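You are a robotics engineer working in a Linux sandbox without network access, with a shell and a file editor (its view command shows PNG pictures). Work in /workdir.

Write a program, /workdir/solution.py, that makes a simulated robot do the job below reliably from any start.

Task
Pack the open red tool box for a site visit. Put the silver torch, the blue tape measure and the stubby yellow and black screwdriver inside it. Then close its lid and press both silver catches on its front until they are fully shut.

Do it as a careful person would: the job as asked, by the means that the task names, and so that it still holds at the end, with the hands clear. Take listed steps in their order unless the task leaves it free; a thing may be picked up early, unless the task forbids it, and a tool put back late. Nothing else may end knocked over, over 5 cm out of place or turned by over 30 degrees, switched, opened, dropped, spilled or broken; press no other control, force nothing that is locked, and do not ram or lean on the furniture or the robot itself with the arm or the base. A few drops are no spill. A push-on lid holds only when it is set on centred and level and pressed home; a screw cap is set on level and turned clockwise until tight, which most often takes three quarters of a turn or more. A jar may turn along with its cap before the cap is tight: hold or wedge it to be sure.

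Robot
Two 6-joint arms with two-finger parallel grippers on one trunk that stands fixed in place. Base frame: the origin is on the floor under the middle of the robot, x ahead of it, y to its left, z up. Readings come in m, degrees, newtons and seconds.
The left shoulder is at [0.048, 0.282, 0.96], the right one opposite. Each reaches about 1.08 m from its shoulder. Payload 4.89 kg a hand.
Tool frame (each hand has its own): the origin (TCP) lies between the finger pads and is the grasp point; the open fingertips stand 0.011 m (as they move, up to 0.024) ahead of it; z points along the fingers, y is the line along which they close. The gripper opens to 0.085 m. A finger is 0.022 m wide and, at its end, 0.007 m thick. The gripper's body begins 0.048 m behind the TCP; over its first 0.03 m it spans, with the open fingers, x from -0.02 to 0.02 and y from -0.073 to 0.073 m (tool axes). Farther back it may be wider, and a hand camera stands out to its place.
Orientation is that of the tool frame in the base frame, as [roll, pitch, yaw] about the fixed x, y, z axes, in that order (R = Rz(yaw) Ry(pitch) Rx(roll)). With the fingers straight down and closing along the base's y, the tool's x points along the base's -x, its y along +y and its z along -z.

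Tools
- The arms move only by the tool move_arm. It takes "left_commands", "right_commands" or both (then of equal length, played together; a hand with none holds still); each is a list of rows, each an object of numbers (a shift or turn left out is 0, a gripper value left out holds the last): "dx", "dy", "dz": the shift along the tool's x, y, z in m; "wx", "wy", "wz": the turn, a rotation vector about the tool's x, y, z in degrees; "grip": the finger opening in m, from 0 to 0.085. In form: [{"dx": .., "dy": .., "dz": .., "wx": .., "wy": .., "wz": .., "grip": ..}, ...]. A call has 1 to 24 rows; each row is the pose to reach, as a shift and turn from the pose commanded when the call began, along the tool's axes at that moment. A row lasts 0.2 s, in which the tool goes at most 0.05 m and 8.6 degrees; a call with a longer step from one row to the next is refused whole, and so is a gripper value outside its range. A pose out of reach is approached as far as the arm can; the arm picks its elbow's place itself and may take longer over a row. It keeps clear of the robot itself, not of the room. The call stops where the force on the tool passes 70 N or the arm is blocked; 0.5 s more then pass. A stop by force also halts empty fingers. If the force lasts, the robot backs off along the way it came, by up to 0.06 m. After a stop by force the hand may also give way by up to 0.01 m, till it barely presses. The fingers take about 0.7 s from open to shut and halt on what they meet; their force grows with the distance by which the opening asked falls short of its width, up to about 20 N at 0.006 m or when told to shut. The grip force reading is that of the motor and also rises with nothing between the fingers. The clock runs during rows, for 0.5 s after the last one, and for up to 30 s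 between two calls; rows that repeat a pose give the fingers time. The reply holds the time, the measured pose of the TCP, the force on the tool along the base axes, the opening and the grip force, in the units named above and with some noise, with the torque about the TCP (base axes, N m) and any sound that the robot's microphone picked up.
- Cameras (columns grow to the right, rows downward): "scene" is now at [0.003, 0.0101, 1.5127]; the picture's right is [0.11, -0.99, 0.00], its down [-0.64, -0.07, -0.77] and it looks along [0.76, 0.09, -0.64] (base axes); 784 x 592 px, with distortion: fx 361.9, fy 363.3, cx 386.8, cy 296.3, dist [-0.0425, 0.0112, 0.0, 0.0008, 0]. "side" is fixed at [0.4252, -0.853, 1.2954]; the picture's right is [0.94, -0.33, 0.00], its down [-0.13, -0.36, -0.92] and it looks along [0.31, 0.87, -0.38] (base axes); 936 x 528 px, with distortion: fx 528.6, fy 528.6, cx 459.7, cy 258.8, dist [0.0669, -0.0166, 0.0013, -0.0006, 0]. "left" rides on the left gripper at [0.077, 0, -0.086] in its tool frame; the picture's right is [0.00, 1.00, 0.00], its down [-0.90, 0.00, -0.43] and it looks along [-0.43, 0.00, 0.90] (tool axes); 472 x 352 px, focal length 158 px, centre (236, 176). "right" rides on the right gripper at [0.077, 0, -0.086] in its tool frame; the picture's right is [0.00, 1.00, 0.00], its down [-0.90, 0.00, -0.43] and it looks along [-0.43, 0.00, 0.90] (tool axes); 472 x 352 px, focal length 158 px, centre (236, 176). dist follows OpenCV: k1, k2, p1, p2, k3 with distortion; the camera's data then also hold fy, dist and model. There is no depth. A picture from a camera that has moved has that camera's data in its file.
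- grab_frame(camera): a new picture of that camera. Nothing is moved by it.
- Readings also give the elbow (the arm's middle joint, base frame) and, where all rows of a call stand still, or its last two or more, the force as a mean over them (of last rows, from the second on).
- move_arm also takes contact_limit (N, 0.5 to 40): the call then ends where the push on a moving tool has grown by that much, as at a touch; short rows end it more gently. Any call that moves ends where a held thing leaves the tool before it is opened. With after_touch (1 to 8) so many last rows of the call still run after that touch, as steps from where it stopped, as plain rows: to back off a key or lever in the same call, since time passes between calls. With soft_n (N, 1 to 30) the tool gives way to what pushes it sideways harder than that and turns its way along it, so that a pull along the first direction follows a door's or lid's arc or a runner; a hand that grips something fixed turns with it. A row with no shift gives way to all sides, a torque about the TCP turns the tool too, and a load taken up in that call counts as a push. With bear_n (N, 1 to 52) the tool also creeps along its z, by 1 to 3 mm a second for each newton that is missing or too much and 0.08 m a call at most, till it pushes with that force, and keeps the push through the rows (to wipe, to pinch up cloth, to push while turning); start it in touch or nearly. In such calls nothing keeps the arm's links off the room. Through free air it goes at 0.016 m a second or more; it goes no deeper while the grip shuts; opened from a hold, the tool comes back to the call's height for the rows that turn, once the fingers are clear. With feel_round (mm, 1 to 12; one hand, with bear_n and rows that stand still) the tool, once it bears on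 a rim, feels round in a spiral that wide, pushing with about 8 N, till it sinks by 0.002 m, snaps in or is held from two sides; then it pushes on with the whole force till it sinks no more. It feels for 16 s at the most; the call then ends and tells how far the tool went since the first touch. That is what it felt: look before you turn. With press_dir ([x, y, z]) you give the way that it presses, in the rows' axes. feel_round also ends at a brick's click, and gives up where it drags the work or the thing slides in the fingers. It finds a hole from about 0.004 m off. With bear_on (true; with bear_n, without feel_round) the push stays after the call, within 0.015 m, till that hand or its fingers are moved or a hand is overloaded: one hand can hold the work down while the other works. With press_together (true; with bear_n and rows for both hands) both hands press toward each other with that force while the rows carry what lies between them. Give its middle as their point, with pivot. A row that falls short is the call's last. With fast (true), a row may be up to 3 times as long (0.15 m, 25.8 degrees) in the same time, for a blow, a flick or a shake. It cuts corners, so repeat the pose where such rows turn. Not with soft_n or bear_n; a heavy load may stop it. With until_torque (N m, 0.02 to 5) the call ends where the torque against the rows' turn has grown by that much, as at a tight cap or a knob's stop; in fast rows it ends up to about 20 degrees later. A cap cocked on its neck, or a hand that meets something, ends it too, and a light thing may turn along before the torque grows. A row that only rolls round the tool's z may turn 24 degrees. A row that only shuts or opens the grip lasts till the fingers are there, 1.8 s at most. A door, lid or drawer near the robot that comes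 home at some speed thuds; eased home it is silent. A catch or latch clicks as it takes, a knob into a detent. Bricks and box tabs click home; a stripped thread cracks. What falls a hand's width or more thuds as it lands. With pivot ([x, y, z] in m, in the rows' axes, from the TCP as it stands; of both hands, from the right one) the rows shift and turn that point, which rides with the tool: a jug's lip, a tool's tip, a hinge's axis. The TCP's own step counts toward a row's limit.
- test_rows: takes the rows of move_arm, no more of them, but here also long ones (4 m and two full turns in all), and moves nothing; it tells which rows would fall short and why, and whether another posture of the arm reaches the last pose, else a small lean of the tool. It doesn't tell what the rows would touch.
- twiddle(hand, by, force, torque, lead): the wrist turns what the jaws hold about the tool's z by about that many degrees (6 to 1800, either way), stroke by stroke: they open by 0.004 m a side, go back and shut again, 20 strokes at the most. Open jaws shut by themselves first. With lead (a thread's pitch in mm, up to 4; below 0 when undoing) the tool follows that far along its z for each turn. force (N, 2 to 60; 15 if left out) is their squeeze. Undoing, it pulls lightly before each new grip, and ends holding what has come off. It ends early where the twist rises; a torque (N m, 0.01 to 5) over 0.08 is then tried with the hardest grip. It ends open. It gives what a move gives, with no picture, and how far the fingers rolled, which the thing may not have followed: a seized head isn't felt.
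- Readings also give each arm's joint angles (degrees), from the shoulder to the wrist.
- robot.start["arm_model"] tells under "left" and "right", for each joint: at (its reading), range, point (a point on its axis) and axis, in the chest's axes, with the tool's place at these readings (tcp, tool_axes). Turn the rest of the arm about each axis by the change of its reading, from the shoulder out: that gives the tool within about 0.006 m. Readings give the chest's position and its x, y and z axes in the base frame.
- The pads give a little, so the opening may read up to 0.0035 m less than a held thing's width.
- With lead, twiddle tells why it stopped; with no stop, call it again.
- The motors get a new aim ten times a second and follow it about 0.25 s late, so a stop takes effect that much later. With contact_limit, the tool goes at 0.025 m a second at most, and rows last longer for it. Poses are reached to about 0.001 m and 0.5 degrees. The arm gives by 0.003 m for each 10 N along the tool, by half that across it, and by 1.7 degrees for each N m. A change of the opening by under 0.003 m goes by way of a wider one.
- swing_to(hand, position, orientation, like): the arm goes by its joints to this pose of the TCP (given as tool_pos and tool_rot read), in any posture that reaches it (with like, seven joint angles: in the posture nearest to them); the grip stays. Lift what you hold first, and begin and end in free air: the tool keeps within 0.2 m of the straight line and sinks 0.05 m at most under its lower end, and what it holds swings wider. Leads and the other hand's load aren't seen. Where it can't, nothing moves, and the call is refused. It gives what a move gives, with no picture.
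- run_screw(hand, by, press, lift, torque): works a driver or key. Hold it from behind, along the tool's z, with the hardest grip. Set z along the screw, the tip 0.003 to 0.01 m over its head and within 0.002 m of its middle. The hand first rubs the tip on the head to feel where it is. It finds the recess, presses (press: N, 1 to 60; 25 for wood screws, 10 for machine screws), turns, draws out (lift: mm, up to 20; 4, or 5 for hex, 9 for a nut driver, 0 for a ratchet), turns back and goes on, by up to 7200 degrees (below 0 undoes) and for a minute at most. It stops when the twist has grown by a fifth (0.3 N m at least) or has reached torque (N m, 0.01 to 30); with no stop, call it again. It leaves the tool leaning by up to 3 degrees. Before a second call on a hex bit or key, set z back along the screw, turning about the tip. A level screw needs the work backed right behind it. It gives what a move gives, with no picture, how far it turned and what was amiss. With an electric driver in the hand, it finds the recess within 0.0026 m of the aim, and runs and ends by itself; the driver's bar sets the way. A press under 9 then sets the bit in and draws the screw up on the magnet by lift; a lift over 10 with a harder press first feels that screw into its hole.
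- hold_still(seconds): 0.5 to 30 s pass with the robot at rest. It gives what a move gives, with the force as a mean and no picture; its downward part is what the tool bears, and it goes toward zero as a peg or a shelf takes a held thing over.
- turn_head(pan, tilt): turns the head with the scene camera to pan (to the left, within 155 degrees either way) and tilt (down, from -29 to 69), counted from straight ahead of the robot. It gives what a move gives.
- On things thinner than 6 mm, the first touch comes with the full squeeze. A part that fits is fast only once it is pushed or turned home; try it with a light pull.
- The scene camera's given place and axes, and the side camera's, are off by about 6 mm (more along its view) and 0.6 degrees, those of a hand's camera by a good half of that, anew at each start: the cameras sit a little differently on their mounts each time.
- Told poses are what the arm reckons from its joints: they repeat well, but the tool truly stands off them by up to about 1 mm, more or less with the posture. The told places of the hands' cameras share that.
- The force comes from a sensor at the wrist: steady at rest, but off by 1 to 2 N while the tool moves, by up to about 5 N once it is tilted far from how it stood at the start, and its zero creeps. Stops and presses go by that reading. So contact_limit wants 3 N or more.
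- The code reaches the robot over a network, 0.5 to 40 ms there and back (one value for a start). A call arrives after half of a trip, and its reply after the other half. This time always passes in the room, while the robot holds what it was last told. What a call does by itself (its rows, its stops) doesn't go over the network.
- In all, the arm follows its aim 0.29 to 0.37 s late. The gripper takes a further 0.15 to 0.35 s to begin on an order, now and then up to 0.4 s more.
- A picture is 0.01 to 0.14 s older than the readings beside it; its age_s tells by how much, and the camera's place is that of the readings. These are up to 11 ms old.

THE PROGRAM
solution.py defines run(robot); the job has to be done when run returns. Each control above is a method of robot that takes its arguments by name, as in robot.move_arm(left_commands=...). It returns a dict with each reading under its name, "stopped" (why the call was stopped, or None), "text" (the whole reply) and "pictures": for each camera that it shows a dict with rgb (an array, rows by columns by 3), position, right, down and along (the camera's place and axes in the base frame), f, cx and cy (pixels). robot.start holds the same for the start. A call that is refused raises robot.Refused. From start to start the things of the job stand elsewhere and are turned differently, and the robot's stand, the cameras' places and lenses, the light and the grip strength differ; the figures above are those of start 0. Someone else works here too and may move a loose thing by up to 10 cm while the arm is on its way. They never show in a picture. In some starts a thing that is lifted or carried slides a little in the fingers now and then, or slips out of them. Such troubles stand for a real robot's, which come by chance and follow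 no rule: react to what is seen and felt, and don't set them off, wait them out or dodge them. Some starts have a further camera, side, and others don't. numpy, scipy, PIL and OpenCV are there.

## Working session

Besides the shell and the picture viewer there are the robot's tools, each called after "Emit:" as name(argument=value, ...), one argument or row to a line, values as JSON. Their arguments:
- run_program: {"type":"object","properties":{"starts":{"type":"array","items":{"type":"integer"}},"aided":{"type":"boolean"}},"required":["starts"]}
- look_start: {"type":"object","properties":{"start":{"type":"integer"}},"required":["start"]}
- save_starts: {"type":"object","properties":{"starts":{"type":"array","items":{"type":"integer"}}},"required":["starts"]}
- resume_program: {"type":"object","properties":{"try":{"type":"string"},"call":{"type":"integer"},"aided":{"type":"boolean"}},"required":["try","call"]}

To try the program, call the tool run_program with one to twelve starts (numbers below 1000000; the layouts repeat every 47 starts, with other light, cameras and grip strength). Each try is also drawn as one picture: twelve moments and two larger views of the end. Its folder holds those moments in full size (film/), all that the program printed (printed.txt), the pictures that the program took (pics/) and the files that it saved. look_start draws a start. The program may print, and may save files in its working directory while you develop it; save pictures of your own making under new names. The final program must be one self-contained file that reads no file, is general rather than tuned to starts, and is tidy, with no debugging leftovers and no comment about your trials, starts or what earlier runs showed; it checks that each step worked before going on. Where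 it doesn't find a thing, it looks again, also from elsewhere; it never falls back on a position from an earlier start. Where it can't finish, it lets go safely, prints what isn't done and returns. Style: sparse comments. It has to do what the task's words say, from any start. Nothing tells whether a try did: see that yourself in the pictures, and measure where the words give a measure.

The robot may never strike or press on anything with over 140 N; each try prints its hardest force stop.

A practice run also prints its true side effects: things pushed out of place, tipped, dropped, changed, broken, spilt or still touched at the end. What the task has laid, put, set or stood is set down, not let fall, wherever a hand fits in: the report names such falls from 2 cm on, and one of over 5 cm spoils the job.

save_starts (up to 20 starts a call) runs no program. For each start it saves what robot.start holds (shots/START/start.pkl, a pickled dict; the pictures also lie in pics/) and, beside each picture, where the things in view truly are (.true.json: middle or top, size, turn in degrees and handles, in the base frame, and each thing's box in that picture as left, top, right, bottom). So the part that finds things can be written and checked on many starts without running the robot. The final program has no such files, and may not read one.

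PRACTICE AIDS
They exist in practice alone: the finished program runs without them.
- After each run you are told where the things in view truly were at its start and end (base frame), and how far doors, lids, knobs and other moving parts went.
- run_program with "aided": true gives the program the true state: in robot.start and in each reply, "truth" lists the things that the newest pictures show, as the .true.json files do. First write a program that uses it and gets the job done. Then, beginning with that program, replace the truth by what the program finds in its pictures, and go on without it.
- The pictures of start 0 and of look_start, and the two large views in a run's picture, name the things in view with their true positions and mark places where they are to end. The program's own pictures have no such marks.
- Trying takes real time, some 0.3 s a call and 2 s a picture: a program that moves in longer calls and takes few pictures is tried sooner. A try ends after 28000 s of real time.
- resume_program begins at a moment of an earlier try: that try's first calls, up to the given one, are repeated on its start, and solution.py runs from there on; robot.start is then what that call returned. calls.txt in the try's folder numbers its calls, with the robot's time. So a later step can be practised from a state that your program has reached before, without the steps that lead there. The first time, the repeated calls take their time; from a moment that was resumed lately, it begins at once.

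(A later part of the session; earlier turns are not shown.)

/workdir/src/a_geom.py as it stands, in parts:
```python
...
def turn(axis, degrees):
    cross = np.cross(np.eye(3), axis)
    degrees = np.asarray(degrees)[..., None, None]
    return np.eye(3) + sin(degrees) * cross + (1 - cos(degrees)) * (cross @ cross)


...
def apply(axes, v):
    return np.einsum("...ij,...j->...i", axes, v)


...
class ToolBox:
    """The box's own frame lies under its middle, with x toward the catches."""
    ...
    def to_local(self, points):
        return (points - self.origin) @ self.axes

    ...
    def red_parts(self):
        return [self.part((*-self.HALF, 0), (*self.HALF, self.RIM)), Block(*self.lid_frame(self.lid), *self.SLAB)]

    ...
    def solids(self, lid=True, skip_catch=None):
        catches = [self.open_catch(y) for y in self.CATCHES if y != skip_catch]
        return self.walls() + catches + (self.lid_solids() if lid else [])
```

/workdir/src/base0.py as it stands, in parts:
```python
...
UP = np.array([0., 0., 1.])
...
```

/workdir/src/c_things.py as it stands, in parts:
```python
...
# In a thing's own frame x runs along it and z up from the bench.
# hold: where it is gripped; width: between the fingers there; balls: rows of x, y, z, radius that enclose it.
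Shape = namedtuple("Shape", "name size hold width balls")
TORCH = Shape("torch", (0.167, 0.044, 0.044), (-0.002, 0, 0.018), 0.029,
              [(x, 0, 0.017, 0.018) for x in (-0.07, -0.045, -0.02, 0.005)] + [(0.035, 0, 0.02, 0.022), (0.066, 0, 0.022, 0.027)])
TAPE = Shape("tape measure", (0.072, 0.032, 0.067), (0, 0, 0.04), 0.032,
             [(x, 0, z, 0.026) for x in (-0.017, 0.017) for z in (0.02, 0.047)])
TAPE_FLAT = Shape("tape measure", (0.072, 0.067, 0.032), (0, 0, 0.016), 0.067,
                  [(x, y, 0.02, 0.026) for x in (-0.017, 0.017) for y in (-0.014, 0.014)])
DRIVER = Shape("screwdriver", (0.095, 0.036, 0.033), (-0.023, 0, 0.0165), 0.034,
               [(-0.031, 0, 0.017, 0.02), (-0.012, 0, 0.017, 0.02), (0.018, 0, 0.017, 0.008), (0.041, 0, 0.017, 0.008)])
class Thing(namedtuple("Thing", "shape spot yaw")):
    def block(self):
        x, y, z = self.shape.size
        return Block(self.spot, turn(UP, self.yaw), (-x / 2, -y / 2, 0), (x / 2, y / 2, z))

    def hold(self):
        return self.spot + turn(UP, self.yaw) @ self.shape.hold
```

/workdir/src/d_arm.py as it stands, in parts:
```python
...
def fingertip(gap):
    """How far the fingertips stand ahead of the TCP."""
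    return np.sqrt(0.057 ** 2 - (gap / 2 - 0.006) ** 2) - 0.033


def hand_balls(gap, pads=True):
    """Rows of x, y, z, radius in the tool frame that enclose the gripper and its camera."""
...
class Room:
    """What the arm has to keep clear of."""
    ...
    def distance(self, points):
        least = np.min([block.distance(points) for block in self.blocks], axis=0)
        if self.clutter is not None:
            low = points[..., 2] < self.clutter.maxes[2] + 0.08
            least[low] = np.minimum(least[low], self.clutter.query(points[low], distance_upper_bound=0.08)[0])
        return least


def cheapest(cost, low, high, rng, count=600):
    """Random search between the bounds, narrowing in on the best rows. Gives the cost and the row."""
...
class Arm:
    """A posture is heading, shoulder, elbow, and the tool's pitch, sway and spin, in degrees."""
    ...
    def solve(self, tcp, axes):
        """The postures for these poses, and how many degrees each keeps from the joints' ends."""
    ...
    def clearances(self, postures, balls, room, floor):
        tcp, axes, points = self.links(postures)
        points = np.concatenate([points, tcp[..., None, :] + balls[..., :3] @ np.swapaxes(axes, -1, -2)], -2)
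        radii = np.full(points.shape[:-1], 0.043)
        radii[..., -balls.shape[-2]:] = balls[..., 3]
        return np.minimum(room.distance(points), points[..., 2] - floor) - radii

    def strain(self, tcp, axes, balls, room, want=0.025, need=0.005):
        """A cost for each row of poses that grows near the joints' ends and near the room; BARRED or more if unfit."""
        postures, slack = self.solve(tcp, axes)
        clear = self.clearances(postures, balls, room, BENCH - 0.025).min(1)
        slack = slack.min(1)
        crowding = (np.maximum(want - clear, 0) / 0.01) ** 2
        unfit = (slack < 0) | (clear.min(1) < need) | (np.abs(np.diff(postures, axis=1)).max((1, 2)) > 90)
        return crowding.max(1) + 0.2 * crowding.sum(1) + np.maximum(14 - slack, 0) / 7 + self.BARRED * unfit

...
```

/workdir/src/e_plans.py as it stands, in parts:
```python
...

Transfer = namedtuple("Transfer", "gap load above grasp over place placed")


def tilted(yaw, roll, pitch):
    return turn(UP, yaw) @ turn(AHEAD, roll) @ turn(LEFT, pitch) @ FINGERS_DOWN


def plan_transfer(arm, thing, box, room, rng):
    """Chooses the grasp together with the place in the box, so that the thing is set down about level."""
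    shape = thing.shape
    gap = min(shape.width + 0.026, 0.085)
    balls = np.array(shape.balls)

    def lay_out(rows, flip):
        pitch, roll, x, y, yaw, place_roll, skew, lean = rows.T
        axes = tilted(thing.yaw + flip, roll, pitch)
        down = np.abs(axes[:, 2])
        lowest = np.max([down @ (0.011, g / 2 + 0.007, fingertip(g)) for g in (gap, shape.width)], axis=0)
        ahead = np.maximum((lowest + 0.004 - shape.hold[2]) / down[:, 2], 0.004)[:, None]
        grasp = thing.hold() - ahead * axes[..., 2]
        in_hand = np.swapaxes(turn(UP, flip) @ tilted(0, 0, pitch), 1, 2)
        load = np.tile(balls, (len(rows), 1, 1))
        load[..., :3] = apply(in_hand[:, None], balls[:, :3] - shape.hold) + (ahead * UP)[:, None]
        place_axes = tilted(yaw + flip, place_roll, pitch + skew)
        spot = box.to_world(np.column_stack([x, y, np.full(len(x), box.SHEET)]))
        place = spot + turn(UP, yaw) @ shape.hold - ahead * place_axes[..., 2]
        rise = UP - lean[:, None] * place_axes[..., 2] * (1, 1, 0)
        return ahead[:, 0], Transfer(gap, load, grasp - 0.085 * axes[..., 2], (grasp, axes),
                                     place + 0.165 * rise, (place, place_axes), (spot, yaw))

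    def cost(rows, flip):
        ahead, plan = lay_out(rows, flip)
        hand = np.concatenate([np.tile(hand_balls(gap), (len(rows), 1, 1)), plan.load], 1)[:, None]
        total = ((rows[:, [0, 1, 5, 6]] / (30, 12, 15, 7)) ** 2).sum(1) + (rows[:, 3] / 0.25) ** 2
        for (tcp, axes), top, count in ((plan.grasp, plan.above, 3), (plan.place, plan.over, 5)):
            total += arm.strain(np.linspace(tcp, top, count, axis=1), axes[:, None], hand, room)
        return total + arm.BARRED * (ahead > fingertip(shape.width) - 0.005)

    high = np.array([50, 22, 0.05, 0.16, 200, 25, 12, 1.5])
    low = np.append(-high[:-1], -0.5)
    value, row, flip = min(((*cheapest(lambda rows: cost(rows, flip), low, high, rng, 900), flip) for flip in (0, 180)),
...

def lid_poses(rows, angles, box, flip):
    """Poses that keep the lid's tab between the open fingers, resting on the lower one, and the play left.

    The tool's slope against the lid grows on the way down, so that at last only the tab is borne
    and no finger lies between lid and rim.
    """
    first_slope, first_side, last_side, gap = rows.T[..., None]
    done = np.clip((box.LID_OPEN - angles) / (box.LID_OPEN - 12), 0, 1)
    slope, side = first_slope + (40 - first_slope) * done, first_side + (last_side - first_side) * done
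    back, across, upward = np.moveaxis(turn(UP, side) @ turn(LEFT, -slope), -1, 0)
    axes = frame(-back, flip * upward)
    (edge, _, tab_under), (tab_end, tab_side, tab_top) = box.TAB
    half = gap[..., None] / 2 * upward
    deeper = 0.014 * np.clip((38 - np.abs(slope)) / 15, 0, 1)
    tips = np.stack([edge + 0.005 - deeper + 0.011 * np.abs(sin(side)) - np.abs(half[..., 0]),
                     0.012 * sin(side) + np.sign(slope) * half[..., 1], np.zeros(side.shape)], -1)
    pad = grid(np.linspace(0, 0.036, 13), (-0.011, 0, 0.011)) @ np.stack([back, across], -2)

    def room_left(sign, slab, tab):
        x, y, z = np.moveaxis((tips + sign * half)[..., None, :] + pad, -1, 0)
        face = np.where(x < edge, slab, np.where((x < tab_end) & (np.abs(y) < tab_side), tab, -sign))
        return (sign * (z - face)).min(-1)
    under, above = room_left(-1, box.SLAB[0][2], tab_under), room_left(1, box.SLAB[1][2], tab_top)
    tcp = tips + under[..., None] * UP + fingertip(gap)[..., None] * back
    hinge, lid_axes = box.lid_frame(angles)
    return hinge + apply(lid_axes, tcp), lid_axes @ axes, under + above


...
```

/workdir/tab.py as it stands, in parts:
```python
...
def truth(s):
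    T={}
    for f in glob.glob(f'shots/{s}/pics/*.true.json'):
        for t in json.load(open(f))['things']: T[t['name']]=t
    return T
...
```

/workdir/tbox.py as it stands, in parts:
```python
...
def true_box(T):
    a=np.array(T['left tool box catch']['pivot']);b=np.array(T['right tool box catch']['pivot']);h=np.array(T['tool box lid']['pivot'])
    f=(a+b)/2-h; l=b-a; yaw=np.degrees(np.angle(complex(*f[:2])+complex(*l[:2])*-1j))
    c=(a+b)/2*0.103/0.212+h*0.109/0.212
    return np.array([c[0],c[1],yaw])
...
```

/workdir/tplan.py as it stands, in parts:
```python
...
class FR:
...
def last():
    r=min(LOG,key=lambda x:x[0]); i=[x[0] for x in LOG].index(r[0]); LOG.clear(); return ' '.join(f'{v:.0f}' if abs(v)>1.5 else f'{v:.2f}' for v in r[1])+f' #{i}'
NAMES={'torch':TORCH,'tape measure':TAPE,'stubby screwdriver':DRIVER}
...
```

View /workdir/v/a.jpg

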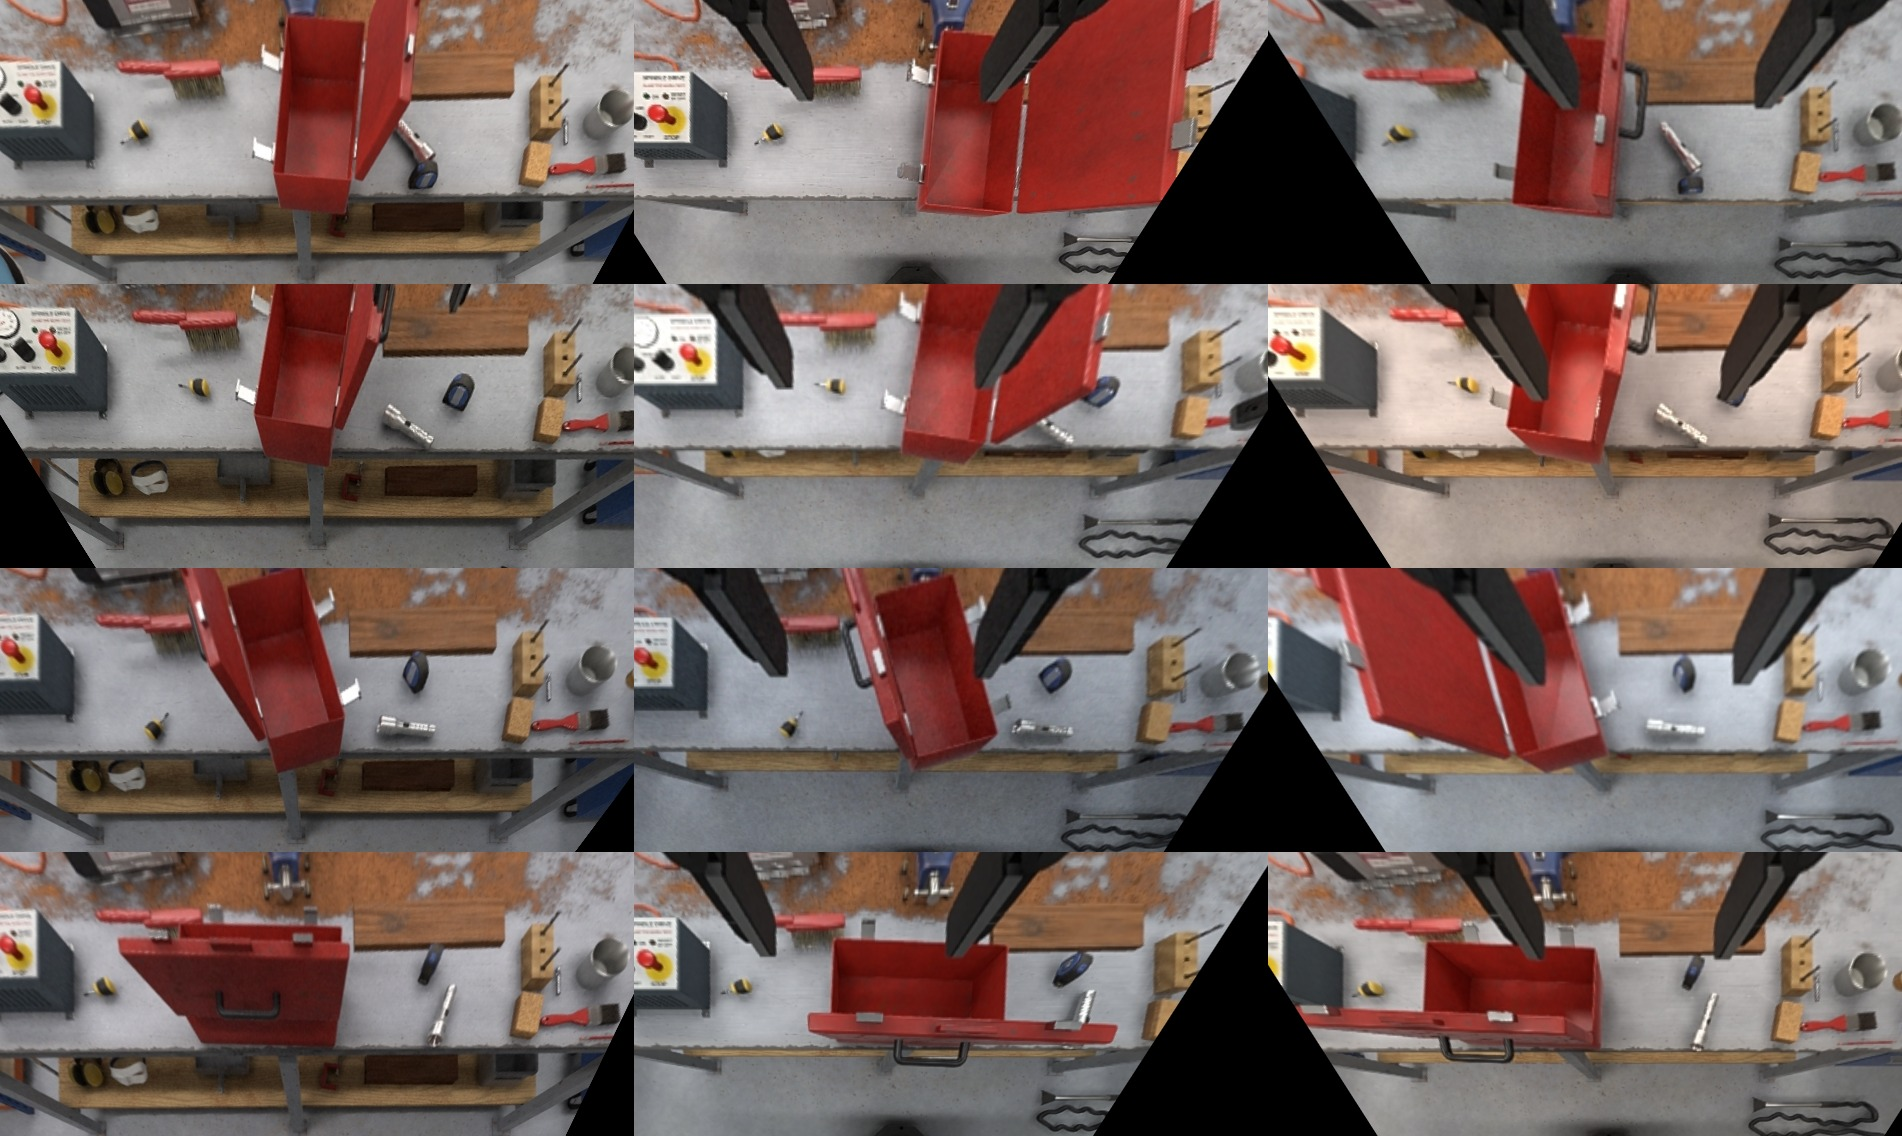

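```bash
cd /workdir && export OMP_NUM_THREADS=1 && python3 - <<'E'
p='src/e_plans.py'; s=open(p).read()
i=s.index('Transfer = namedtuple'); j=s.index('def lid_poses')
new='''Transfer = namedtuple("Transfer", "gap load above grasp over place placed")
# Where a thing may be set down: within half of origin along axes, at cost(spots, yaws), coming from depth above.
Site = namedtuple("Site", "origin axes half depth cost")


def tilted(yaw, roll, pitch):
    return turn(UP, yaw) @ turn(AHEAD, roll) @ turn(LEFT, pitch) @ FINGERS_DOWN


def site_in_box(box):
    return Site(box.origin + box.SHEET * UP, box.axes, (0.05, 0.16), 0.165,
                lambda spots, yaws: (box.to_local(spots)[:, 1] / 0.25) ** 2)


def site_on_bench(taker, shape, room, bare):
    """Bare bench from which the other arm can take the thing."""
    hand, balls = hand_balls(shape.width + 0.026), np.array(shape.balls)

    def cost(spots, yaws):
        tcp = (spots + turn(UP, yaws) @ shape.hold)[:, None] + np.outer((0.01, 0.1, 0.25), UP)
        taking = np.min([taker.strain(tcp, tilted(yaws + flip, 0, 0)[:, None], hand, room, 0.04, 0.015)
                         for flip in (0, 180)], axis=0)
        around = (bare(spots[:, None] + apply(turn(UP, yaws)[:, None], balls[:, :3])) - balls[:, 3]).min(1)
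        return taking + (np.maximum(0.05 - around, 0) / 0.015) ** 2 + taker.BARRED * (around < 0.012)
    return Site(np.array([0.72, 0, BENCH]), np.eye(3), (0.2, 0.4), 0.1, cost)


def plan_transfer(arm, thing, site, room, rng):
    """Chooses the grasp together with the place, so that the thing is set down about level."""
    shape = thing.shape
    gap = min(shape.width + 0.026, 0.085)
    balls = np.array(shape.balls)

    def lay_out(rows, flip):
        pitch, roll, x, y, yaw, place_roll, skew, lean = rows.T
        axes = tilted(thing.yaw + flip, roll, pitch)
        down = np.abs(axes[:, 2])
        lowest = np.max([down @ (0.011, g / 2 + 0.007, fingertip(g)) for g in (gap, shape.width)], axis=0)
        ahead = np.maximum((lowest + 0.004 - shape.hold[2]) / down[:, 2], 0.004)[:, None]
        grasp = thing.hold() - ahead * axes[..., 2]
        in_hand = np.swapaxes(turn(UP, flip) @ tilted(0, 0, pitch), 1, 2)
        load = np.tile(balls, (len(rows), 1, 1))
        load[..., :3] = apply(in_hand[:, None], balls[:, :3] - shape.hold) + (ahead * UP)[:, None]
        place_axes = tilted(yaw + flip, place_roll, pitch + skew)
        spot = site.origin + np.column_stack([x, y]) @ site.axes[:, :2].T
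        place = spot + turn(UP, yaw) @ shape.hold - ahead * place_axes[..., 2]
        rise = UP - lean[:, None] * place_axes[..., 2] * (1, 1, 0)
        return ahead[:, 0], Transfer(gap, load, grasp - 0.085 * axes[..., 2], (grasp, axes),
                                     place + site.depth * rise, (place, place_axes), (spot, yaw))

    def cost(rows, flip):
        ahead, plan = lay_out(rows, flip)
        hand = np.concatenate([np.tile(hand_balls(gap), (len(rows), 1, 1)), plan.load], 1)[:, None]
        total = ((rows[:, [0, 1, 5, 6]] / (30, 12, 15, 7)) ** 2).sum(1) + site.cost(*plan.placed)
        for (tcp, axes), top, count in ((plan.grasp, plan.above, 3), (plan.place, plan.over, 5)):
            total += arm.strain(np.linspace(tcp, top, count, axis=1), axes[:, None], hand, room)
        return total + arm.BARRED * (ahead > fingertip(shape.width) - 0.005)

    high = np.array([50, shape.roll, *site.half, 200, shape.roll, 12, 1.5])
    low = np.append(-high[:-1], -0.5)
    value, row, flip = min(((*cheapest(lambda rows: cost(rows, flip), low, high, rng, 900), flip) for flip in (0, 180)),
                           key=lambda found: found[0])
    plan = lay_out(row[None], flip)[1]
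    (grasp, axes), (place, place_axes), (spot, yaw) = ([v[0] for v in pair] for pair in (plan.grasp, plan.place, plan.placed))
    return value, Transfer(gap, plan.load[0], (plan.above[0], axes), (grasp, axes), (plan.over[0], place_axes),
                           (place, place_axes), Thing(shape, spot, yaw))


'''
open(p,'w').write(s[:i]+new+s[j:])
p='src/c_things.py'; s=open(p).read()
s=s.replace("# hold: where it is gripped; width: between the fingers there; balls: rows of x, y, z, radius that enclose it.","# hold: where it is gripped; width: between the fingers there; roll: how far the hand may lean round x;\n# balls: rows of x, y, z, radius that enclose it.")
s=s.replace('hold width balls','hold width roll balls').replace("0.018), 0.029,","0.018), 0.029, 22,").replace("0.04), 0.032,","0.04), 0.032, 8,").replace("0.016), 0.067,","0.016), 0.067, 8,").replace("0.0165), 0.034,","0.0165), 0.034, 22,")
open(p,'w').write(s)
p='src/d_arm.py'; s=open(p).read()
s=s.replace("room, BENCH - 0.025).min(1)","room, BENCH - want).min(1)")
open(p,'w').write(s)
E
cat > tdiag.py <<'E'
from tplan import *
for s in map(int,sys.argv[1:]):
    d=pickle.load(open(f'shots/{s}/start.pkl','rb')); T=truth(s); box=ToolBox(true_box(T)); rng=np.random.default_rng(0)
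    arms=[Arm(FR(d),x) for x in ('left','right')]
    th={n:Thing(sh,np.array([*T[n]['centre'][:2],BENCH]),T[n]['yaw']) for n,sh in NAMES.items()}
    print(s,box.pose)
    bare=lambda p: np.minimum(np.minimum(p[...,0]-0.6,0.88-p[...,0]),box.red_parts()[0].distance(p))
    for n in sorted(th,key=lambda n:-box.to_local(th[n].spot)[0]):
        room=Room(box.solids()+[t.block() for k,t in th.items() if k!=n],[])
        a,b=arms if th[n].spot[1]>0 else arms[::-1]
        v,p=plan_transfer(a,th[n],site_in_box(box),room,rng); o=f'  {n[:5]} {v:.1f} [{last()}]'
        if v>6:
            v,p=plan_transfer(a,th[n],site_on_bench(b,th[n].shape,room,bare),room,rng); o+=f' relay {v:.1f} [{last()}]'
            v,p=plan_transfer(b,p.placed,site_in_box(box),room,rng); o+=f' then {v:.1f} [{last()}]'
            print(o,flush=True)
        th[n]=p.placed
E
(python3 tdiag.py $(seq 0 16) > v/o1.txt & python3 tdiag.py $(seq 17 33) > v/o2.txt; wait; cat v/o1.txt v/o2.txt)
```

```text
0 [  0.81   0.   180.  ]
1 [ 0.7  -0.01 84.48]
  torch 117.3 [12 -13 -0.01 0.12 128 21 5 -0.01 #0] relay 1.1 [-5 -5 -0.04 0.24 -77 8 -0.78 1.42 #0] then 0.8 [5 1.28 -0.00 -0.10 -146 -2 -2 0.11 #1]
  tape  110.9 [31 -2 -0.02 0.12 -113 -0.28 0.89 0.32 #1] relay 1.2 [-10 2 -0.03 0.27 186 1.43 -0.27 0.91 #1] then 1.0 [12 -0.55 -0.02 0.12 -148 2 1.40 0.91 #1]
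2 [  0.81   0.1  180.  ]
3 [  0.81   0.05 180.  ]
4 [  0.78   0.04 169.41]
5 [  0.86   0.1  180.  ]
  torch 8.4 [-13 -12 -0.01 0.10 -124 -16 7 0.50 #1] relay 2.9 [-23 -2 -0.05 -0.17 -87 2 1.26 0.30 #1] then 1.2 [5 1.21 -0.00 -0.11 -139 3 -3 0.71 #1]
6 [   0.71    0.18 -177.21]
7 [ 0.76  0.13 -4.51]
8 [  0.77   0.1  117.56]
  torch 6.3 [14 4 -0.01 0.12 157 6 6 -0.04 #0] relay 1.5 [-12 8 -0.05 0.32 -87 -9 2 0.73 #1] then 0.9 [1.00 2 0.00 -0.10 -17 5 0.18 -0.04 #0]
9 [ 0.75  0.04 86.  ]
  torch 121.3 [40 -2 -0.02 0.11 129 8 -7 -0.02 #0] relay 2.2 [-27 5 0.02 0.28 -191 11 2 -0.04 #1] then 1.2 [3 5 -0.00 0.11 43 2 3 -0.47 #1]
  tape  141.8 [-18 8 0.04 0.15 109 -0.08 0.60 -0.16 #1] relay 1.9 [-23 4 -0.02 0.30 195 -5 -1.48 0.56 #1] then 0.8 [-5 0.32 0.00 -0.12 197 -2 -0.33 0.75 #1]
10 [0.72 0.02 7.17]
  tape  11.4 [3 4 0.05 -0.03 -184 -8 -7 0.03 #0] relay 9.3 [50 4 -0.05 0.33 188 -2 11 1.08 #0] then 2.9 [15 4 0.01 0.14 134 3 2 0.61 #1]
11 [  0.81   0.   -98.85]
  stubb 129.5 [28 3 -0.03 -0.10 -143 9 0.25 0.39 #0] relay 0.4 [-9 0.64 -0.01 -0.29 -49 -0.42 0.54 0.23 #0] then 0.5 [-10 3 -0.04 0.10 34 -2 -1.03 0.49 #0]
12 [ 0.81  0.02 80.65]
  torch 119.8 [31 -2 0.00 0.09 42 9 -1.36 0.34 #1] relay 0.9 [17 -2 -0.02 0.32 72 2 1.29 0.65 #1] then 1.6 [5 -0.91 -0.00 0.11 -141 -3 0.77 -0.34 #0]
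  tape  144.5 [46 -4 -0.05 0.08 -63 5 5 0.02 #1] relay 1.2 [-14 -0.37 -0.04 0.30 63 -0.63 -0.20 0.73 #0] then 1.1 [-13 1.42 -0.00 -0.11 -42 4 -0.51 1.15 #0]
13 [  0.76   0.06 -88.48]
  stubb 134.5 [12 -6 0.00 -0.13 42 -17 -9 0.50 #1] relay 0.9 [11 -8 0.04 -0.21 -98 -3 0.27 1.48 #1] then 0.5 [10 -0.67 -0.02 0.12 47 0.99 0.66 0.79 #1]
14 [  0.78   0.09 -99.45]
  stubb 7.5 [22 7 -0.01 0.08 200 -20 -0.23 0.25 #0] relay 0.3 [-0.14 0.18 -0.01 -0.14 62 0.17 0.07 -0.17 #1] then 1.0 [13 -6 -0.00 0.12 -7 -2 0.94 1.13 #1]
15 [ 0.7   0.23 -5.01]
  torch 115.2 [-11 4 0.02 0.02 200 20 4 -0.09 #1] relay 122.6 [-1.30 -1.13 -0.07 -0.40 86 -11 -0.38 -0.05 #1] then 135.4 [18 -15 0.03 0.01 96 10 -7 -0.47 #0]
16 [   0.82    0.11 -176.2 ]
17 [  0.75   0.07 -74.15]
  stubb 138.4 [50 -2 0.04 -0.15 15 -0.56 7 0.01 #1] relay 0.3 [3 2 -0.04 -0.21 110 -0.41 -0.22 -0.41 #0] then 0.7 [12 -2 -0.02 0.12 63 1.50 2 0.48 #1]
18 [0.73 0.02 5.01]
  torch 116.8 [2 6 0.01 -0.14 148 -12 -3 0.23 #1] relay 12.8 [-50 2 -0.02 0.33 9 -2 -7 1.34 #0] then 119.6 [-3 10 0.01 0.14 28 14 3 0.06 #0]
19 [  0.76   0.   180.  ]
20 [  0.81   0.05 180.  ]
21 [   0.7     0.04 -174.99]
22 [  0.7    0.09 -74.05]
  stubb 130.8 [32 3 -0.04 -0.13 -41 11 4 0.68 #0] relay 0.4 [-11 0.34 -0.02 -0.22 188 -1.06 -0.28 0.04 #1] then 0.6 [-2 4 -0.03 0.09 -196 8 -1.34 0.37 #1]
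23 [ 0.7  -0.03 80.65]
  torch 115.5 [26 -5 -0.02 0.11 36 -17 -0.84 -0.06 #0] relay 1.0 [17 0.87 -0.03 0.33 68 6 2 0.05 #1] then 1.5 [-7 7 -0.00 -0.09 -44 -1.05 4 0.23 #0]
  tape  10.0 [34 -0.79 -0.04 0.12 -103 4 2 -0.05 #1] relay 1.1 [10 2 -0.03 0.27 2 -1.11 -0.11 0.88 #1] then 0.8 [0.42 -0.17 0.01 0.11 200 -0.28 0.05 -0.24 #0]
24 [0.77 0.1  0.  ]
25 [0.69 0.02 4.  ]
  torch 6.4 [7 -0.75 0.01 -0.12 -35 -8 2 0.16 #0] relay 134.7 [-50 5 -0.02 0.40 -200 18 -6 0.84 #1] then 11.1 [9 -12 0.00 -0.12 146 -15 -5 -0.16 #1]
26 [0.76 0.08 0.  ]
  torch 8.8 [11 1.10 0.00 -0.12 138 -8 1.03 0.07 #1] relay 114.6 [-46 -4 0.00 0.39 182 8 -7 0.56 #1] then 115.5 [5 8 0.00 0.13 -145 6 -0.13 -0.13 #1]
27 [ 0.8   0.05 92.86]
  tape  12.3 [19 -3 -0.01 0.10 133 6 9 -0.23 #0] relay 1.7 [-16 -0.13 -0.03 0.32 -132 5 -0.68 1.31 #1] then 0.8 [-2 -0.12 0.00 0.11 -153 -3 1.09 -0.46 #0]
  torch 150.1 [-8 13 -0.01 0.15 165 -22 -1.21 0.11 #1] relay 2.1 [-23 5 0.02 0.30 200 3 0.08 0.78 #1] then 3.2 [8 -7 0.00 -0.11 131 -2 4 -0.13 #0]
28 [ 0.66  0.15 -2.03]
  torch 6.9 [2 -2 0.01 0.11 -148 19 -7 -0.32 #1] relay 155.3 [-11 15 -0.03 -0.14 -138 6 3 0.03 #1] then 120.4 [7 -2 -0.01 0.11 -140 5 3 0.11 #1]
29 [  0.82   0.11 -78.58]
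  stubb 116.3 [23 -3 -0.00 -0.15 -123 -20 -2 0.23 #0] relay 0.3 [-0.41 0.20 -0.01 -0.17 48 0.78 0.13 -0.11 #1] then 2.0 [-9 0.19 -0.04 -0.14 -200 -10 0.56 0.45 #0]
30 [  0.74   0.08 165.99]
31 [ 0.76  0.02 89.37]
  tape  9.2 [39 -4 -0.03 0.10 118 -2 0.61 0.20 #0] relay 1.5 [-15 5 -0.02 0.28 200 -2 -0.51 1.48 #1] then 0.8 [1.42 2 -0.00 0.10 138 -2 1.00 0.92 #1]
  torch 146.5 [-4 -11 -0.04 0.16 -9 6 0.00 -0.23 #0] relay 1.0 [15 -0.58 0.02 0.24 -197 -7 -1.41 0.29 #0] then 3.2 [-5 -9 0.00 -0.12 -132 -4 5 0.66 #1]
32 [   0.75   -0.04 -172.75]
33 [   0.74   -0.03 -178.48]
```

```bash
cd /workdir && export OMP_NUM_THREADS=1 && cat > tdiag3.py <<'E'
from tplan import *
for s in map(int,sys.argv[1:]):
  for seed in range(3):
    d=pickle.load(open(f'shots/{s}/start.pkl','rb')); T=truth(s); box=ToolBox(true_box(T)); rng=np.random.default_rng(seed)
    arms=[Arm(FR(d),x) for x in ('left','right')]
    th={n:Thing(sh,np.array([*T[n]['centre'][:2],BENCH]),T[n]['yaw']) for n,sh in NAMES.items()}
    o=f'{s}'; t0=time.time()
    for n in th:
        room=Room(box.solids()+[t.block() for k,t in th.items() if k!=n],[])
        a,b=arms if th[n].spot[1]>0 else arms[::-1]
        v,p=plan_transfer(a,th[n],site_in_box(box),room,rng); o+=f' | {v:.1f} [{last()}]'
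        hand=np.vstack([hand_balls(p.gap),p.load])
        q,sl=a.solve(*p.place); c=a.clearances(q,hand,room,0.6); o+=f' {c.min()*1e3:.0f}@{c.argmin()}'
        th[n]=p.placed
    print(o,round(time.time()-t0,1),flush=True)
E
(python3 tdiag3.py 7 10 15 18 > v/o1.txt & python3 tdiag3.py 24 25 26 28 > v/o2.txt; wait; cat v/o1.txt v/o2.txt)
```

```text
7 | 0.6 [-4 -3 -0.00 -0.04 114 5 -2 0.00 #0] 24@16 | 3.7 [-38 3 -0.01 0.10 111 -4 6 0.56 #0] 20@20 | 117.7 [2 -15 0.03 0.05 -200 17 7 0.03 #0] 1@42 3.0
7 | 0.5 [9 -0.93 -0.01 -0.03 -57 -4 0.37 -0.02 #0] 24@16 | 2.2 [13 5 -0.03 -0.13 41 0.10 5 -0.03 #0] 20@20 | 0.8 [12 -0.34 0.01 0.11 42 -0.37 4 -0.12 #0] 24@43 2.9
7 | 0.6 [6 -0.90 -0.00 -0.06 43 3 1.24 -0.18 #0] 25@16 | 1.6 [23 1.26 -0.02 0.05 -74 -4 3 0.04 #0] 21@16 | 2.7 [3 -2 0.03 0.14 40 2 2 0.45 #0] 15@43 3.0
10 | 0.7 [14 -1.20 -0.00 -0.06 -45 -1.17 0.79 -0.50 #0] 23@16 | 5.3 [-19 2 -0.04 -0.14 -128 -4 -8 0.16 #0] 15@52 | 0.6 [-10 3 0.00 0.09 -50 4 -2 0.29 #1] 25@41 3.0
10 | 0.9 [14 2 -0.02 -0.07 -55 -8 0.24 0.52 #0] 24@16 | 5.1 [46 -6 -0.02 0.08 -62 -2 1.45 0.98 #0] 16@6 | 8.0 [4 13 0.05 0.00 -39 -0.77 -7 -0.00 #0] 10@30 3.0
10 | 1.0 [18 1.16 -0.01 -0.08 -49 -6 -2 0.54 #0] 25@50 | 3.8 [46 5 -0.02 0.07 -68 -8 -0.97 0.25 #0] 20@43 | 8.3 [2 -4 0.04 -0.01 56 -1.43 2 0.17 #0] 8@32 3.0
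15 | 0.6 [-14 -0.97 -0.02 -0.03 -67 3 0.58 1.16 #1] 24@16 | 5.7 [-34 -7 -0.00 0.11 -82 -2 -1.43 1.15 #1] 14@16 | 5.8 [-20 -0.22 -0.05 -0.14 -132 -16 1.16 -0.11 #0] 11@50 3.0
15 | 0.8 [-5 -3 0.01 -0.09 123 -6 2 -0.33 #1] 23@16 | 1.5 [-24 -2 -0.02 0.05 -62 -4 -1.19 0.85 #1] 22@20 | 6.1 [14 7 0.03 0.13 39 0.61 -1.08 0.80 #0] 9@50 2.9
15 | 0.6 [-7 -2 -0.01 -0.06 -64 4 0.27 0.30 #1] 25@16 | 2.7 [30 1.39 -0.01 0.08 97 -1.43 1.18 0.98 #1] 18@16 | 117.7 [-32 -4 -0.04 -0.13 3 6 3 0.01 #1] -0@53 2.9
18 | 0.9 [4 -0.03 -0.00 -0.09 -48 -8 1.01 -0.49 #0] 24@22 | 2.6 [37 7 -0.02 0.05 118 -3 2 0.29 #1] 24@30 | 3.2 [-3 -2 0.04 0.12 52 2 4 -0.15 #0] 13@43 2.9
18 | 0.8 [-12 0.15 -0.01 -0.05 -57 6 -0.97 -0.20 #1] 23@32 | 5.4 [41 -0.80 -0.01 0.09 112 -5 5 0.26 #1] 15@50 | 8.6 [5 -13 0.04 0.03 187 2 0.88 0.46 #0] 5@42 2.9
18 | 0.8 [12 0.04 -0.01 -0.05 -58 -7 0.06 -0.24 #0] 23@16 | 6.4 [-44 -3 -0.01 0.09 -59 -5 -3 -0.16 #1] 13@20 | 13.4 [-12 -5 0.03 0.02 55 8 12 0.01 #0] 6@50 2.7
24 | 0.6 [7 2 -0.00 -0.07 -127 3 1.32 -0.31 #1] 24@16 | 2.0 [31 -2 -0.02 0.05 114 -4 -3 0.13 #1] 23@16 | 3.6 [4 3 0.03 0.12 47 -2 4 0.93 #0] 13@43 2.9
24 | 0.8 [-12 2 -0.02 -0.05 -58 7 1.10 0.32 #1] 23@16 | 3.8 [43 1.38 -0.01 0.10 111 -0.37 -5 0.21 #1] 20@22 | 11.5 [-2 10 0.03 0.01 -54 -16 -10 -0.07 #0] 8@22 2.8
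24 | 0.6 [4 2 0.00 -0.06 130 -5 0.57 -0.20 #1] 23@22 | 2.2 [-26 2 -0.01 0.08 -69 0.35 -4 0.39 #1] 20@32 | 7.8 [-9 -3 0.04 0.14 46 3 7 0.21 #0] 8@50 2.8
25 | 0.8 [8 -1.02 -0.01 -0.06 121 -8 -0.09 -0.40 #1] 23@22 | 6.2 [41 0.49 -0.01 0.08 115 -4 -3 0.52 #1] 15@6 | 8.8 [5 -11 0.04 0.01 -174 0.26 3 0.65 #0] 6@42 2.8
25 | 0.8 [12 2 -0.01 -0.05 126 -4 3 0.07 #1] 24@22 | 5.7 [16 4 -0.04 -0.14 52 2 7 0.20 #0] 13@53 | 0.5 [10 2 0.01 0.10 52 4 -0.13 0.50 #0] 25@16 2.8
25 | 0.8 [12 -2 -0.01 -0.04 131 -4 0.15 0.90 #1] 23@55 | 2.3 [20 -3 -0.04 -0.14 51 2 0.65 0.09 #0] 17@53 | 0.6 [10 -2 0.01 0.10 56 6 -0.56 -0.50 #0] 24@32 2.8
26 | 0.9 [11 -0.44 -0.00 -0.07 -127 3 -2 0.06 #1] 23@6 | 1.5 [25 -3 -0.03 0.04 -54 -4 1.06 -0.15 #0] 22@53 | 1.6 [12 4 0.02 0.12 44 -2 -0.58 0.30 #0] 16@43 2.8
26 | 0.9 [-14 2 -0.01 -0.04 -61 6 3 0.47 #1] 25@16 | 3.5 [45 -3 -0.02 0.11 -67 -3 -3 0.09 #0] 20@30 | 11.2 [-17 -3 0.05 0.03 -48 -8 8 1.28 #0] 7@43 2.8
26 | 0.7 [6 1.07 -0.01 -0.03 121 -7 1.40 0.31 #1] 25@6 | 3.8 [19 0.43 -0.04 -0.13 -135 0.49 1.02 -0.01 #1] 14@51 | 0.8 [10 -0.50 -0.00 0.12 57 9 -0.43 0.00 #0] 24@16 2.8
28 | 0.5 [-6 -1.27 -0.00 0.01 -64 5 0.44 -0.15 #1] 25@16 | 1.6 [19 4 -0.03 -0.12 42 5 1.21 0.23 #0] 23@53 | 2.4 [2 4 0.03 0.14 43 3 2 0.85 #0] 15@16 2.8
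28 | 0.5 [5 2 -0.00 0.03 128 -2 2 -0.18 #1] 26@5 | 0.8 [9 1.37 -0.01 -0.09 -138 2 0.18 -0.45 #1] 24@51 | 2.4 [1.05 4 0.03 0.14 44 3 3 -0.15 #0] 15@43 2.8
28 | 0.5 [-4 2 -0.01 0.00 -62 6 -0.41 -0.36 #1] 24@16 | 1.5 [17 5 -0.03 -0.13 -138 0.02 1.08 0.72 #1] 21@41 | 2.2 [5 -2 0.00 0.14 43 10 0.99 1.16 #0] 17@53 2.9
```

```bash
cd /workdir && export OMP_NUM_THREADS=1 && python3 - <<'E'
p='src/e_plans.py'; s=open(p).read()
s=s.replace('''def site_in_box(box):
    return Site(box.origin + box.SHEET * UP, box.axes, (0.05, 0.16), 0.165,
                lambda spots, yaws: (box.to_local(spots)[:, 1] / 0.25) ** 2)
''','''def site_in_box(box, shape):
    """The torch belongs in the middle and each small thing at one end, so that the hand has room for all."""
    lane = {TAPE.name: -0.13, TORCH.name: 0, DRIVER.name: 0.13}[shape.name] * math.copysign(1, box.axes[1, 1])
    return Site(box.origin + box.SHEET * UP, box.axes, (0.05, 0.16), 0.165,
                lambda spots, yaws: np.log1p(((box.to_local(spots)[:, 1] - lane) / 0.03) ** 2) * 2)
''')
s=s.replace('''        hand = np.concatenate([np.tile(hand_balls(gap), (len(rows), 1, 1)), plan.load], 1)[:, None]
''','')
s=s.replace('''        for (tcp, axes), top, count in ((plan.grasp, plan.above, 3), (plan.place, plan.over, 5)):
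''','''        for (tcp, axes), top, count, opening in ((plan.grasp, plan.above, 3, gap), (plan.place, plan.over, 6, release)):
            hand = np.concatenate([np.tile(hand_balls(opening), (len(rows), 1, 1)), plan.load], 1)[:, None]
''')
s=s.replace("    gap = min(shape.width + 0.026, 0.085)\n","    gap, release = min(shape.width + 0.026, 0.085), shape.width + 0.016\n")
s=s.replace('"gap load above','"gap release load above').replace("Transfer(gap, load,","Transfer(gap, release, load,").replace("Transfer(gap, plan.load[0]","Transfer(gap, release, plan.load[0]")
open(p,'w').write(s)
E
sed -i 's/site_in_box(box)/site_in_box(box,th[n].shape)/' tdiag3.py tdiag.py
(python3 tdiag3.py 7 10 15 18 > v/o1.txt & python3 tdiag3.py 24 25 26 28 > v/o2.txt; wait; cat v/o1.txt v/o2.txt)
```

```text
7 | 0.8 [12 0.30 -0.01 0.00 -74 -4 2 -0.03 #0] 22@22 | 2.2 [20 -6 -0.03 -0.13 40 -4 -0.12 -0.18 #0] 18@53 | 3.4 [7 6 0.03 0.14 44 4 -2 0.36 #0] 13@8 3.4
7 | 0.9 [-9 -2 -0.01 -0.00 96 9 -2 -0.41 #0] 25@32 | 2.4 [-14 0.21 0.00 -0.14 -123 0.41 1.06 0.09 #0] 16@53 | 3.4 [11 -2 0.02 0.14 38 6 -4 0.45 #0] 14@50 3.3
7 | 0.8 [13 2 -0.01 0.00 -58 -0.63 2 0.18 #0] 24@16 | 0.9 [-13 2 -0.02 -0.13 -129 -2 -2 -0.08 #0] 24@16 | 2.9 [6 -15 0.02 0.13 46 1.49 2 -0.03 #0] 17@43 3.3
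10 | 1.1 [-23 -1.34 -0.01 -0.00 126 0.89 -1.38 0.04 #0] 22@32 | 1.3 [-19 -1.07 -0.04 -0.13 -123 -6 -0.88 0.04 #0] 20@30 | 0.9 [-21 0.84 -0.02 0.12 -52 4 -1.50 0.35 #1] 22@20 3.3
10 | 1.5 [20 3 -0.01 -0.01 -56 -3 2 -0.04 #0] 21@7 | 3.1 [20 5 -0.04 -0.14 44 -1.22 4 0.06 #0] 15@30 | 0.9 [-23 1.01 -0.01 0.12 -53 4 -0.25 0.65 #1] 25@34 3.4
10 | 1.5 [29 4 -0.01 0.00 -61 -4 -1.13 -0.02 #0] 22@22 | 2.2 [17 -3 -0.04 -0.14 55 3 4 0.22 #0] 19@53 | 1.4 [-18 -3 -0.01 0.13 -54 2 -4 0.71 #1] 19@20 3.5
15 | 0.8 [-18 -2 -0.01 -0.00 -68 2 0.87 0.77 #1] 24@16 | 2.1 [19 -4 -0.04 -0.13 -140 2 -2 -0.03 #1] 18@50 | 5.0 [19 5 -0.01 0.14 35 15 -0.02 0.28 #0] 12@7 3.6
15 | 0.9 [-19 -3 -0.01 -0.00 -71 0.32 -1.09 -0.31 #1] 24@16 | 2.1 [18 2 -0.03 -0.14 46 -1.47 0.19 -0.08 #0] 18@52 | 5.0 [17 8 0.01 0.13 39 8 -2 -0.05 #0] 11@7 3.6
15 | 1.6 [-8 -0.88 -0.01 -0.01 -124 13 -2 -0.14 #1] 21@16 | 1.6 [-7 0.72 0.03 -0.13 -50 -2 2 0.50 #0] 19@22 | 5.5 [25 -2 -0.03 0.11 19 -1.19 3 -0.01 #0] 10@30 3.5
18 | 1.4 [18 2 -0.00 -0.01 -49 -0.33 2 0.01 #0] 20@7 | 1.4 [22 4 -0.04 -0.13 52 5 -0.67 0.73 #0] 22@41 | 0.9 [-23 -0.27 -0.00 0.12 -57 1.49 1.43 0.29 #1] 24@34 3.5
18 | 1.1 [20 -0.30 -0.00 -0.00 134 5 2 0.13 #1] 23@22 | 1.2 [19 1.26 -0.02 -0.13 -133 -0.02 -3 -0.41 #1] 22@16 | 0.7 [2 4 0.02 0.13 48 8 2 0.71 #0] 22@43 3.5
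18 | 1.1 [22 1.32 -0.01 -0.00 126 0.80 2 -0.19 #1] 21@22 | 1.4 [17 2 -0.03 -0.13 50 6 3 0.02 #0] 21@41 | 1.1 [-19 -0.09 -0.02 0.12 -53 4 -4 0.85 #1] 20@20 3.5
24 | 1.2 [13 1.28 -0.01 0.00 95 -11 1.08 -0.22 #1] 22@22 | 3.0 [-5 -4 0.01 -0.14 126 -7 0.04 -0.14 #1] 15@43 | 3.5 [7 5 0.03 0.15 43 8 -4 -0.03 #0] 14@43 3.3
24 | 1.3 [-17 5 -0.01 -0.00 -60 1.36 -3 -0.21 #1] 22@32 | 2.3 [-16 -3 -0.02 -0.13 82 -8 2 0.20 #1] 18@53 | 1.6 [6 9 0.01 0.14 41 9 -0.64 0.47 #0] 20@22 3.3
24 | 1.0 [13 3 -0.02 -0.00 108 -9 1.24 -0.08 #1] 25@31 | 3.1 [-11 3 0.01 -0.14 60 2 -0.07 0.70 #1] 17@53 | 2.1 [9 -8 0.01 0.14 44 9 -4 -0.29 #0] 18@50 3.2
25 | 1.2 [17 -4 -0.02 -0.00 110 -9 2 -0.23 #1] 23@22 | 3.3 [-19 4 0.00 -0.14 -118 0.74 3 0.49 #0] 16@50 | 1.5 [-23 8 -0.00 0.13 -61 -0.05 1.32 0.88 #1] 20@20 3.3
25 | 1.1 [19 2 -0.02 -0.01 -66 -9 0.37 0.18 #0] 23@7 | 4.3 [-16 2 -0.03 -0.14 -123 -5 -3 0.01 #0] 13@53 | 1.5 [-18 -5 -0.01 0.13 -56 3 -5 0.91 #1] 20@34 3.3
25 | 1.0 [-18 1.08 -0.01 -0.00 -56 4 -2 0.29 #1] 23@7 | 2.5 [16 -3 -0.03 -0.13 53 8 6 0.05 #0] 19@53 | 0.5 [7 -0.30 0.02 0.13 53 5 -1.31 0.09 #0] 22@43 3.3
26 | 1.1 [11 4 -0.02 -0.00 107 -9 3 0.02 #1] 23@16 | 3.0 [19 -0.57 0.00 -0.14 -125 -0.86 -0.26 0.16 #1] 15@26 | 1.6 [0.14 -2 0.03 0.13 50 6 3 0.21 #0] 17@32 3.3
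26 | 1.2 [11 1.06 -0.02 0.00 100 -11 3 0.00 #1] 23@22 | 2.2 [-17 -2 -0.01 -0.14 -126 -0.91 1.08 0.05 #0] 17@53 | 2.4 [-1.29 2 0.03 0.14 42 7 4 0.02 #0] 16@50 3.2
26 | 0.8 [14 -1.40 -0.01 -0.01 125 -3 -1.22 1.05 #1] 22@55 | 1.3 [17 1.43 -0.03 -0.13 46 5 3 -0.02 #0] 23@53 | 0.7 [9 -1.48 0.01 0.13 48 8 -3 0.90 #0] 23@50 3.2
28 | 0.5 [-6 0.04 -0.01 0.00 74 -6 0.10 -0.40 #1] 25@5 | 2.1 [-13 4 0.01 -0.14 57 4 -1.15 0.23 #1] 18@41 | 3.2 [27 -3 -0.01 0.13 -43 0.08 -0.28 0.21 #0] 12@20 3.1
28 | 0.6 [8 -0.83 -0.01 -0.00 116 -6 0.81 0.48 #1] 25@55 | 2.4 [25 3 -0.03 -0.13 200 -7 1.34 0.10 #1] 17@30 | 1.4 [7 5 0.01 0.13 37 7 0.46 0.44 #0] 18@50 3.2
28 | 0.6 [3 1.03 -0.01 0.00 -112 6 2 -0.02 #1] 25@16 | 2.0 [-3 0.61 0.02 -0.13 134 -7 -3 -0.50 #1] 17@43 | 3.1 [-12 10 -0.05 0.13 118 15 2 0.01 #0] 17@50 3.4
```

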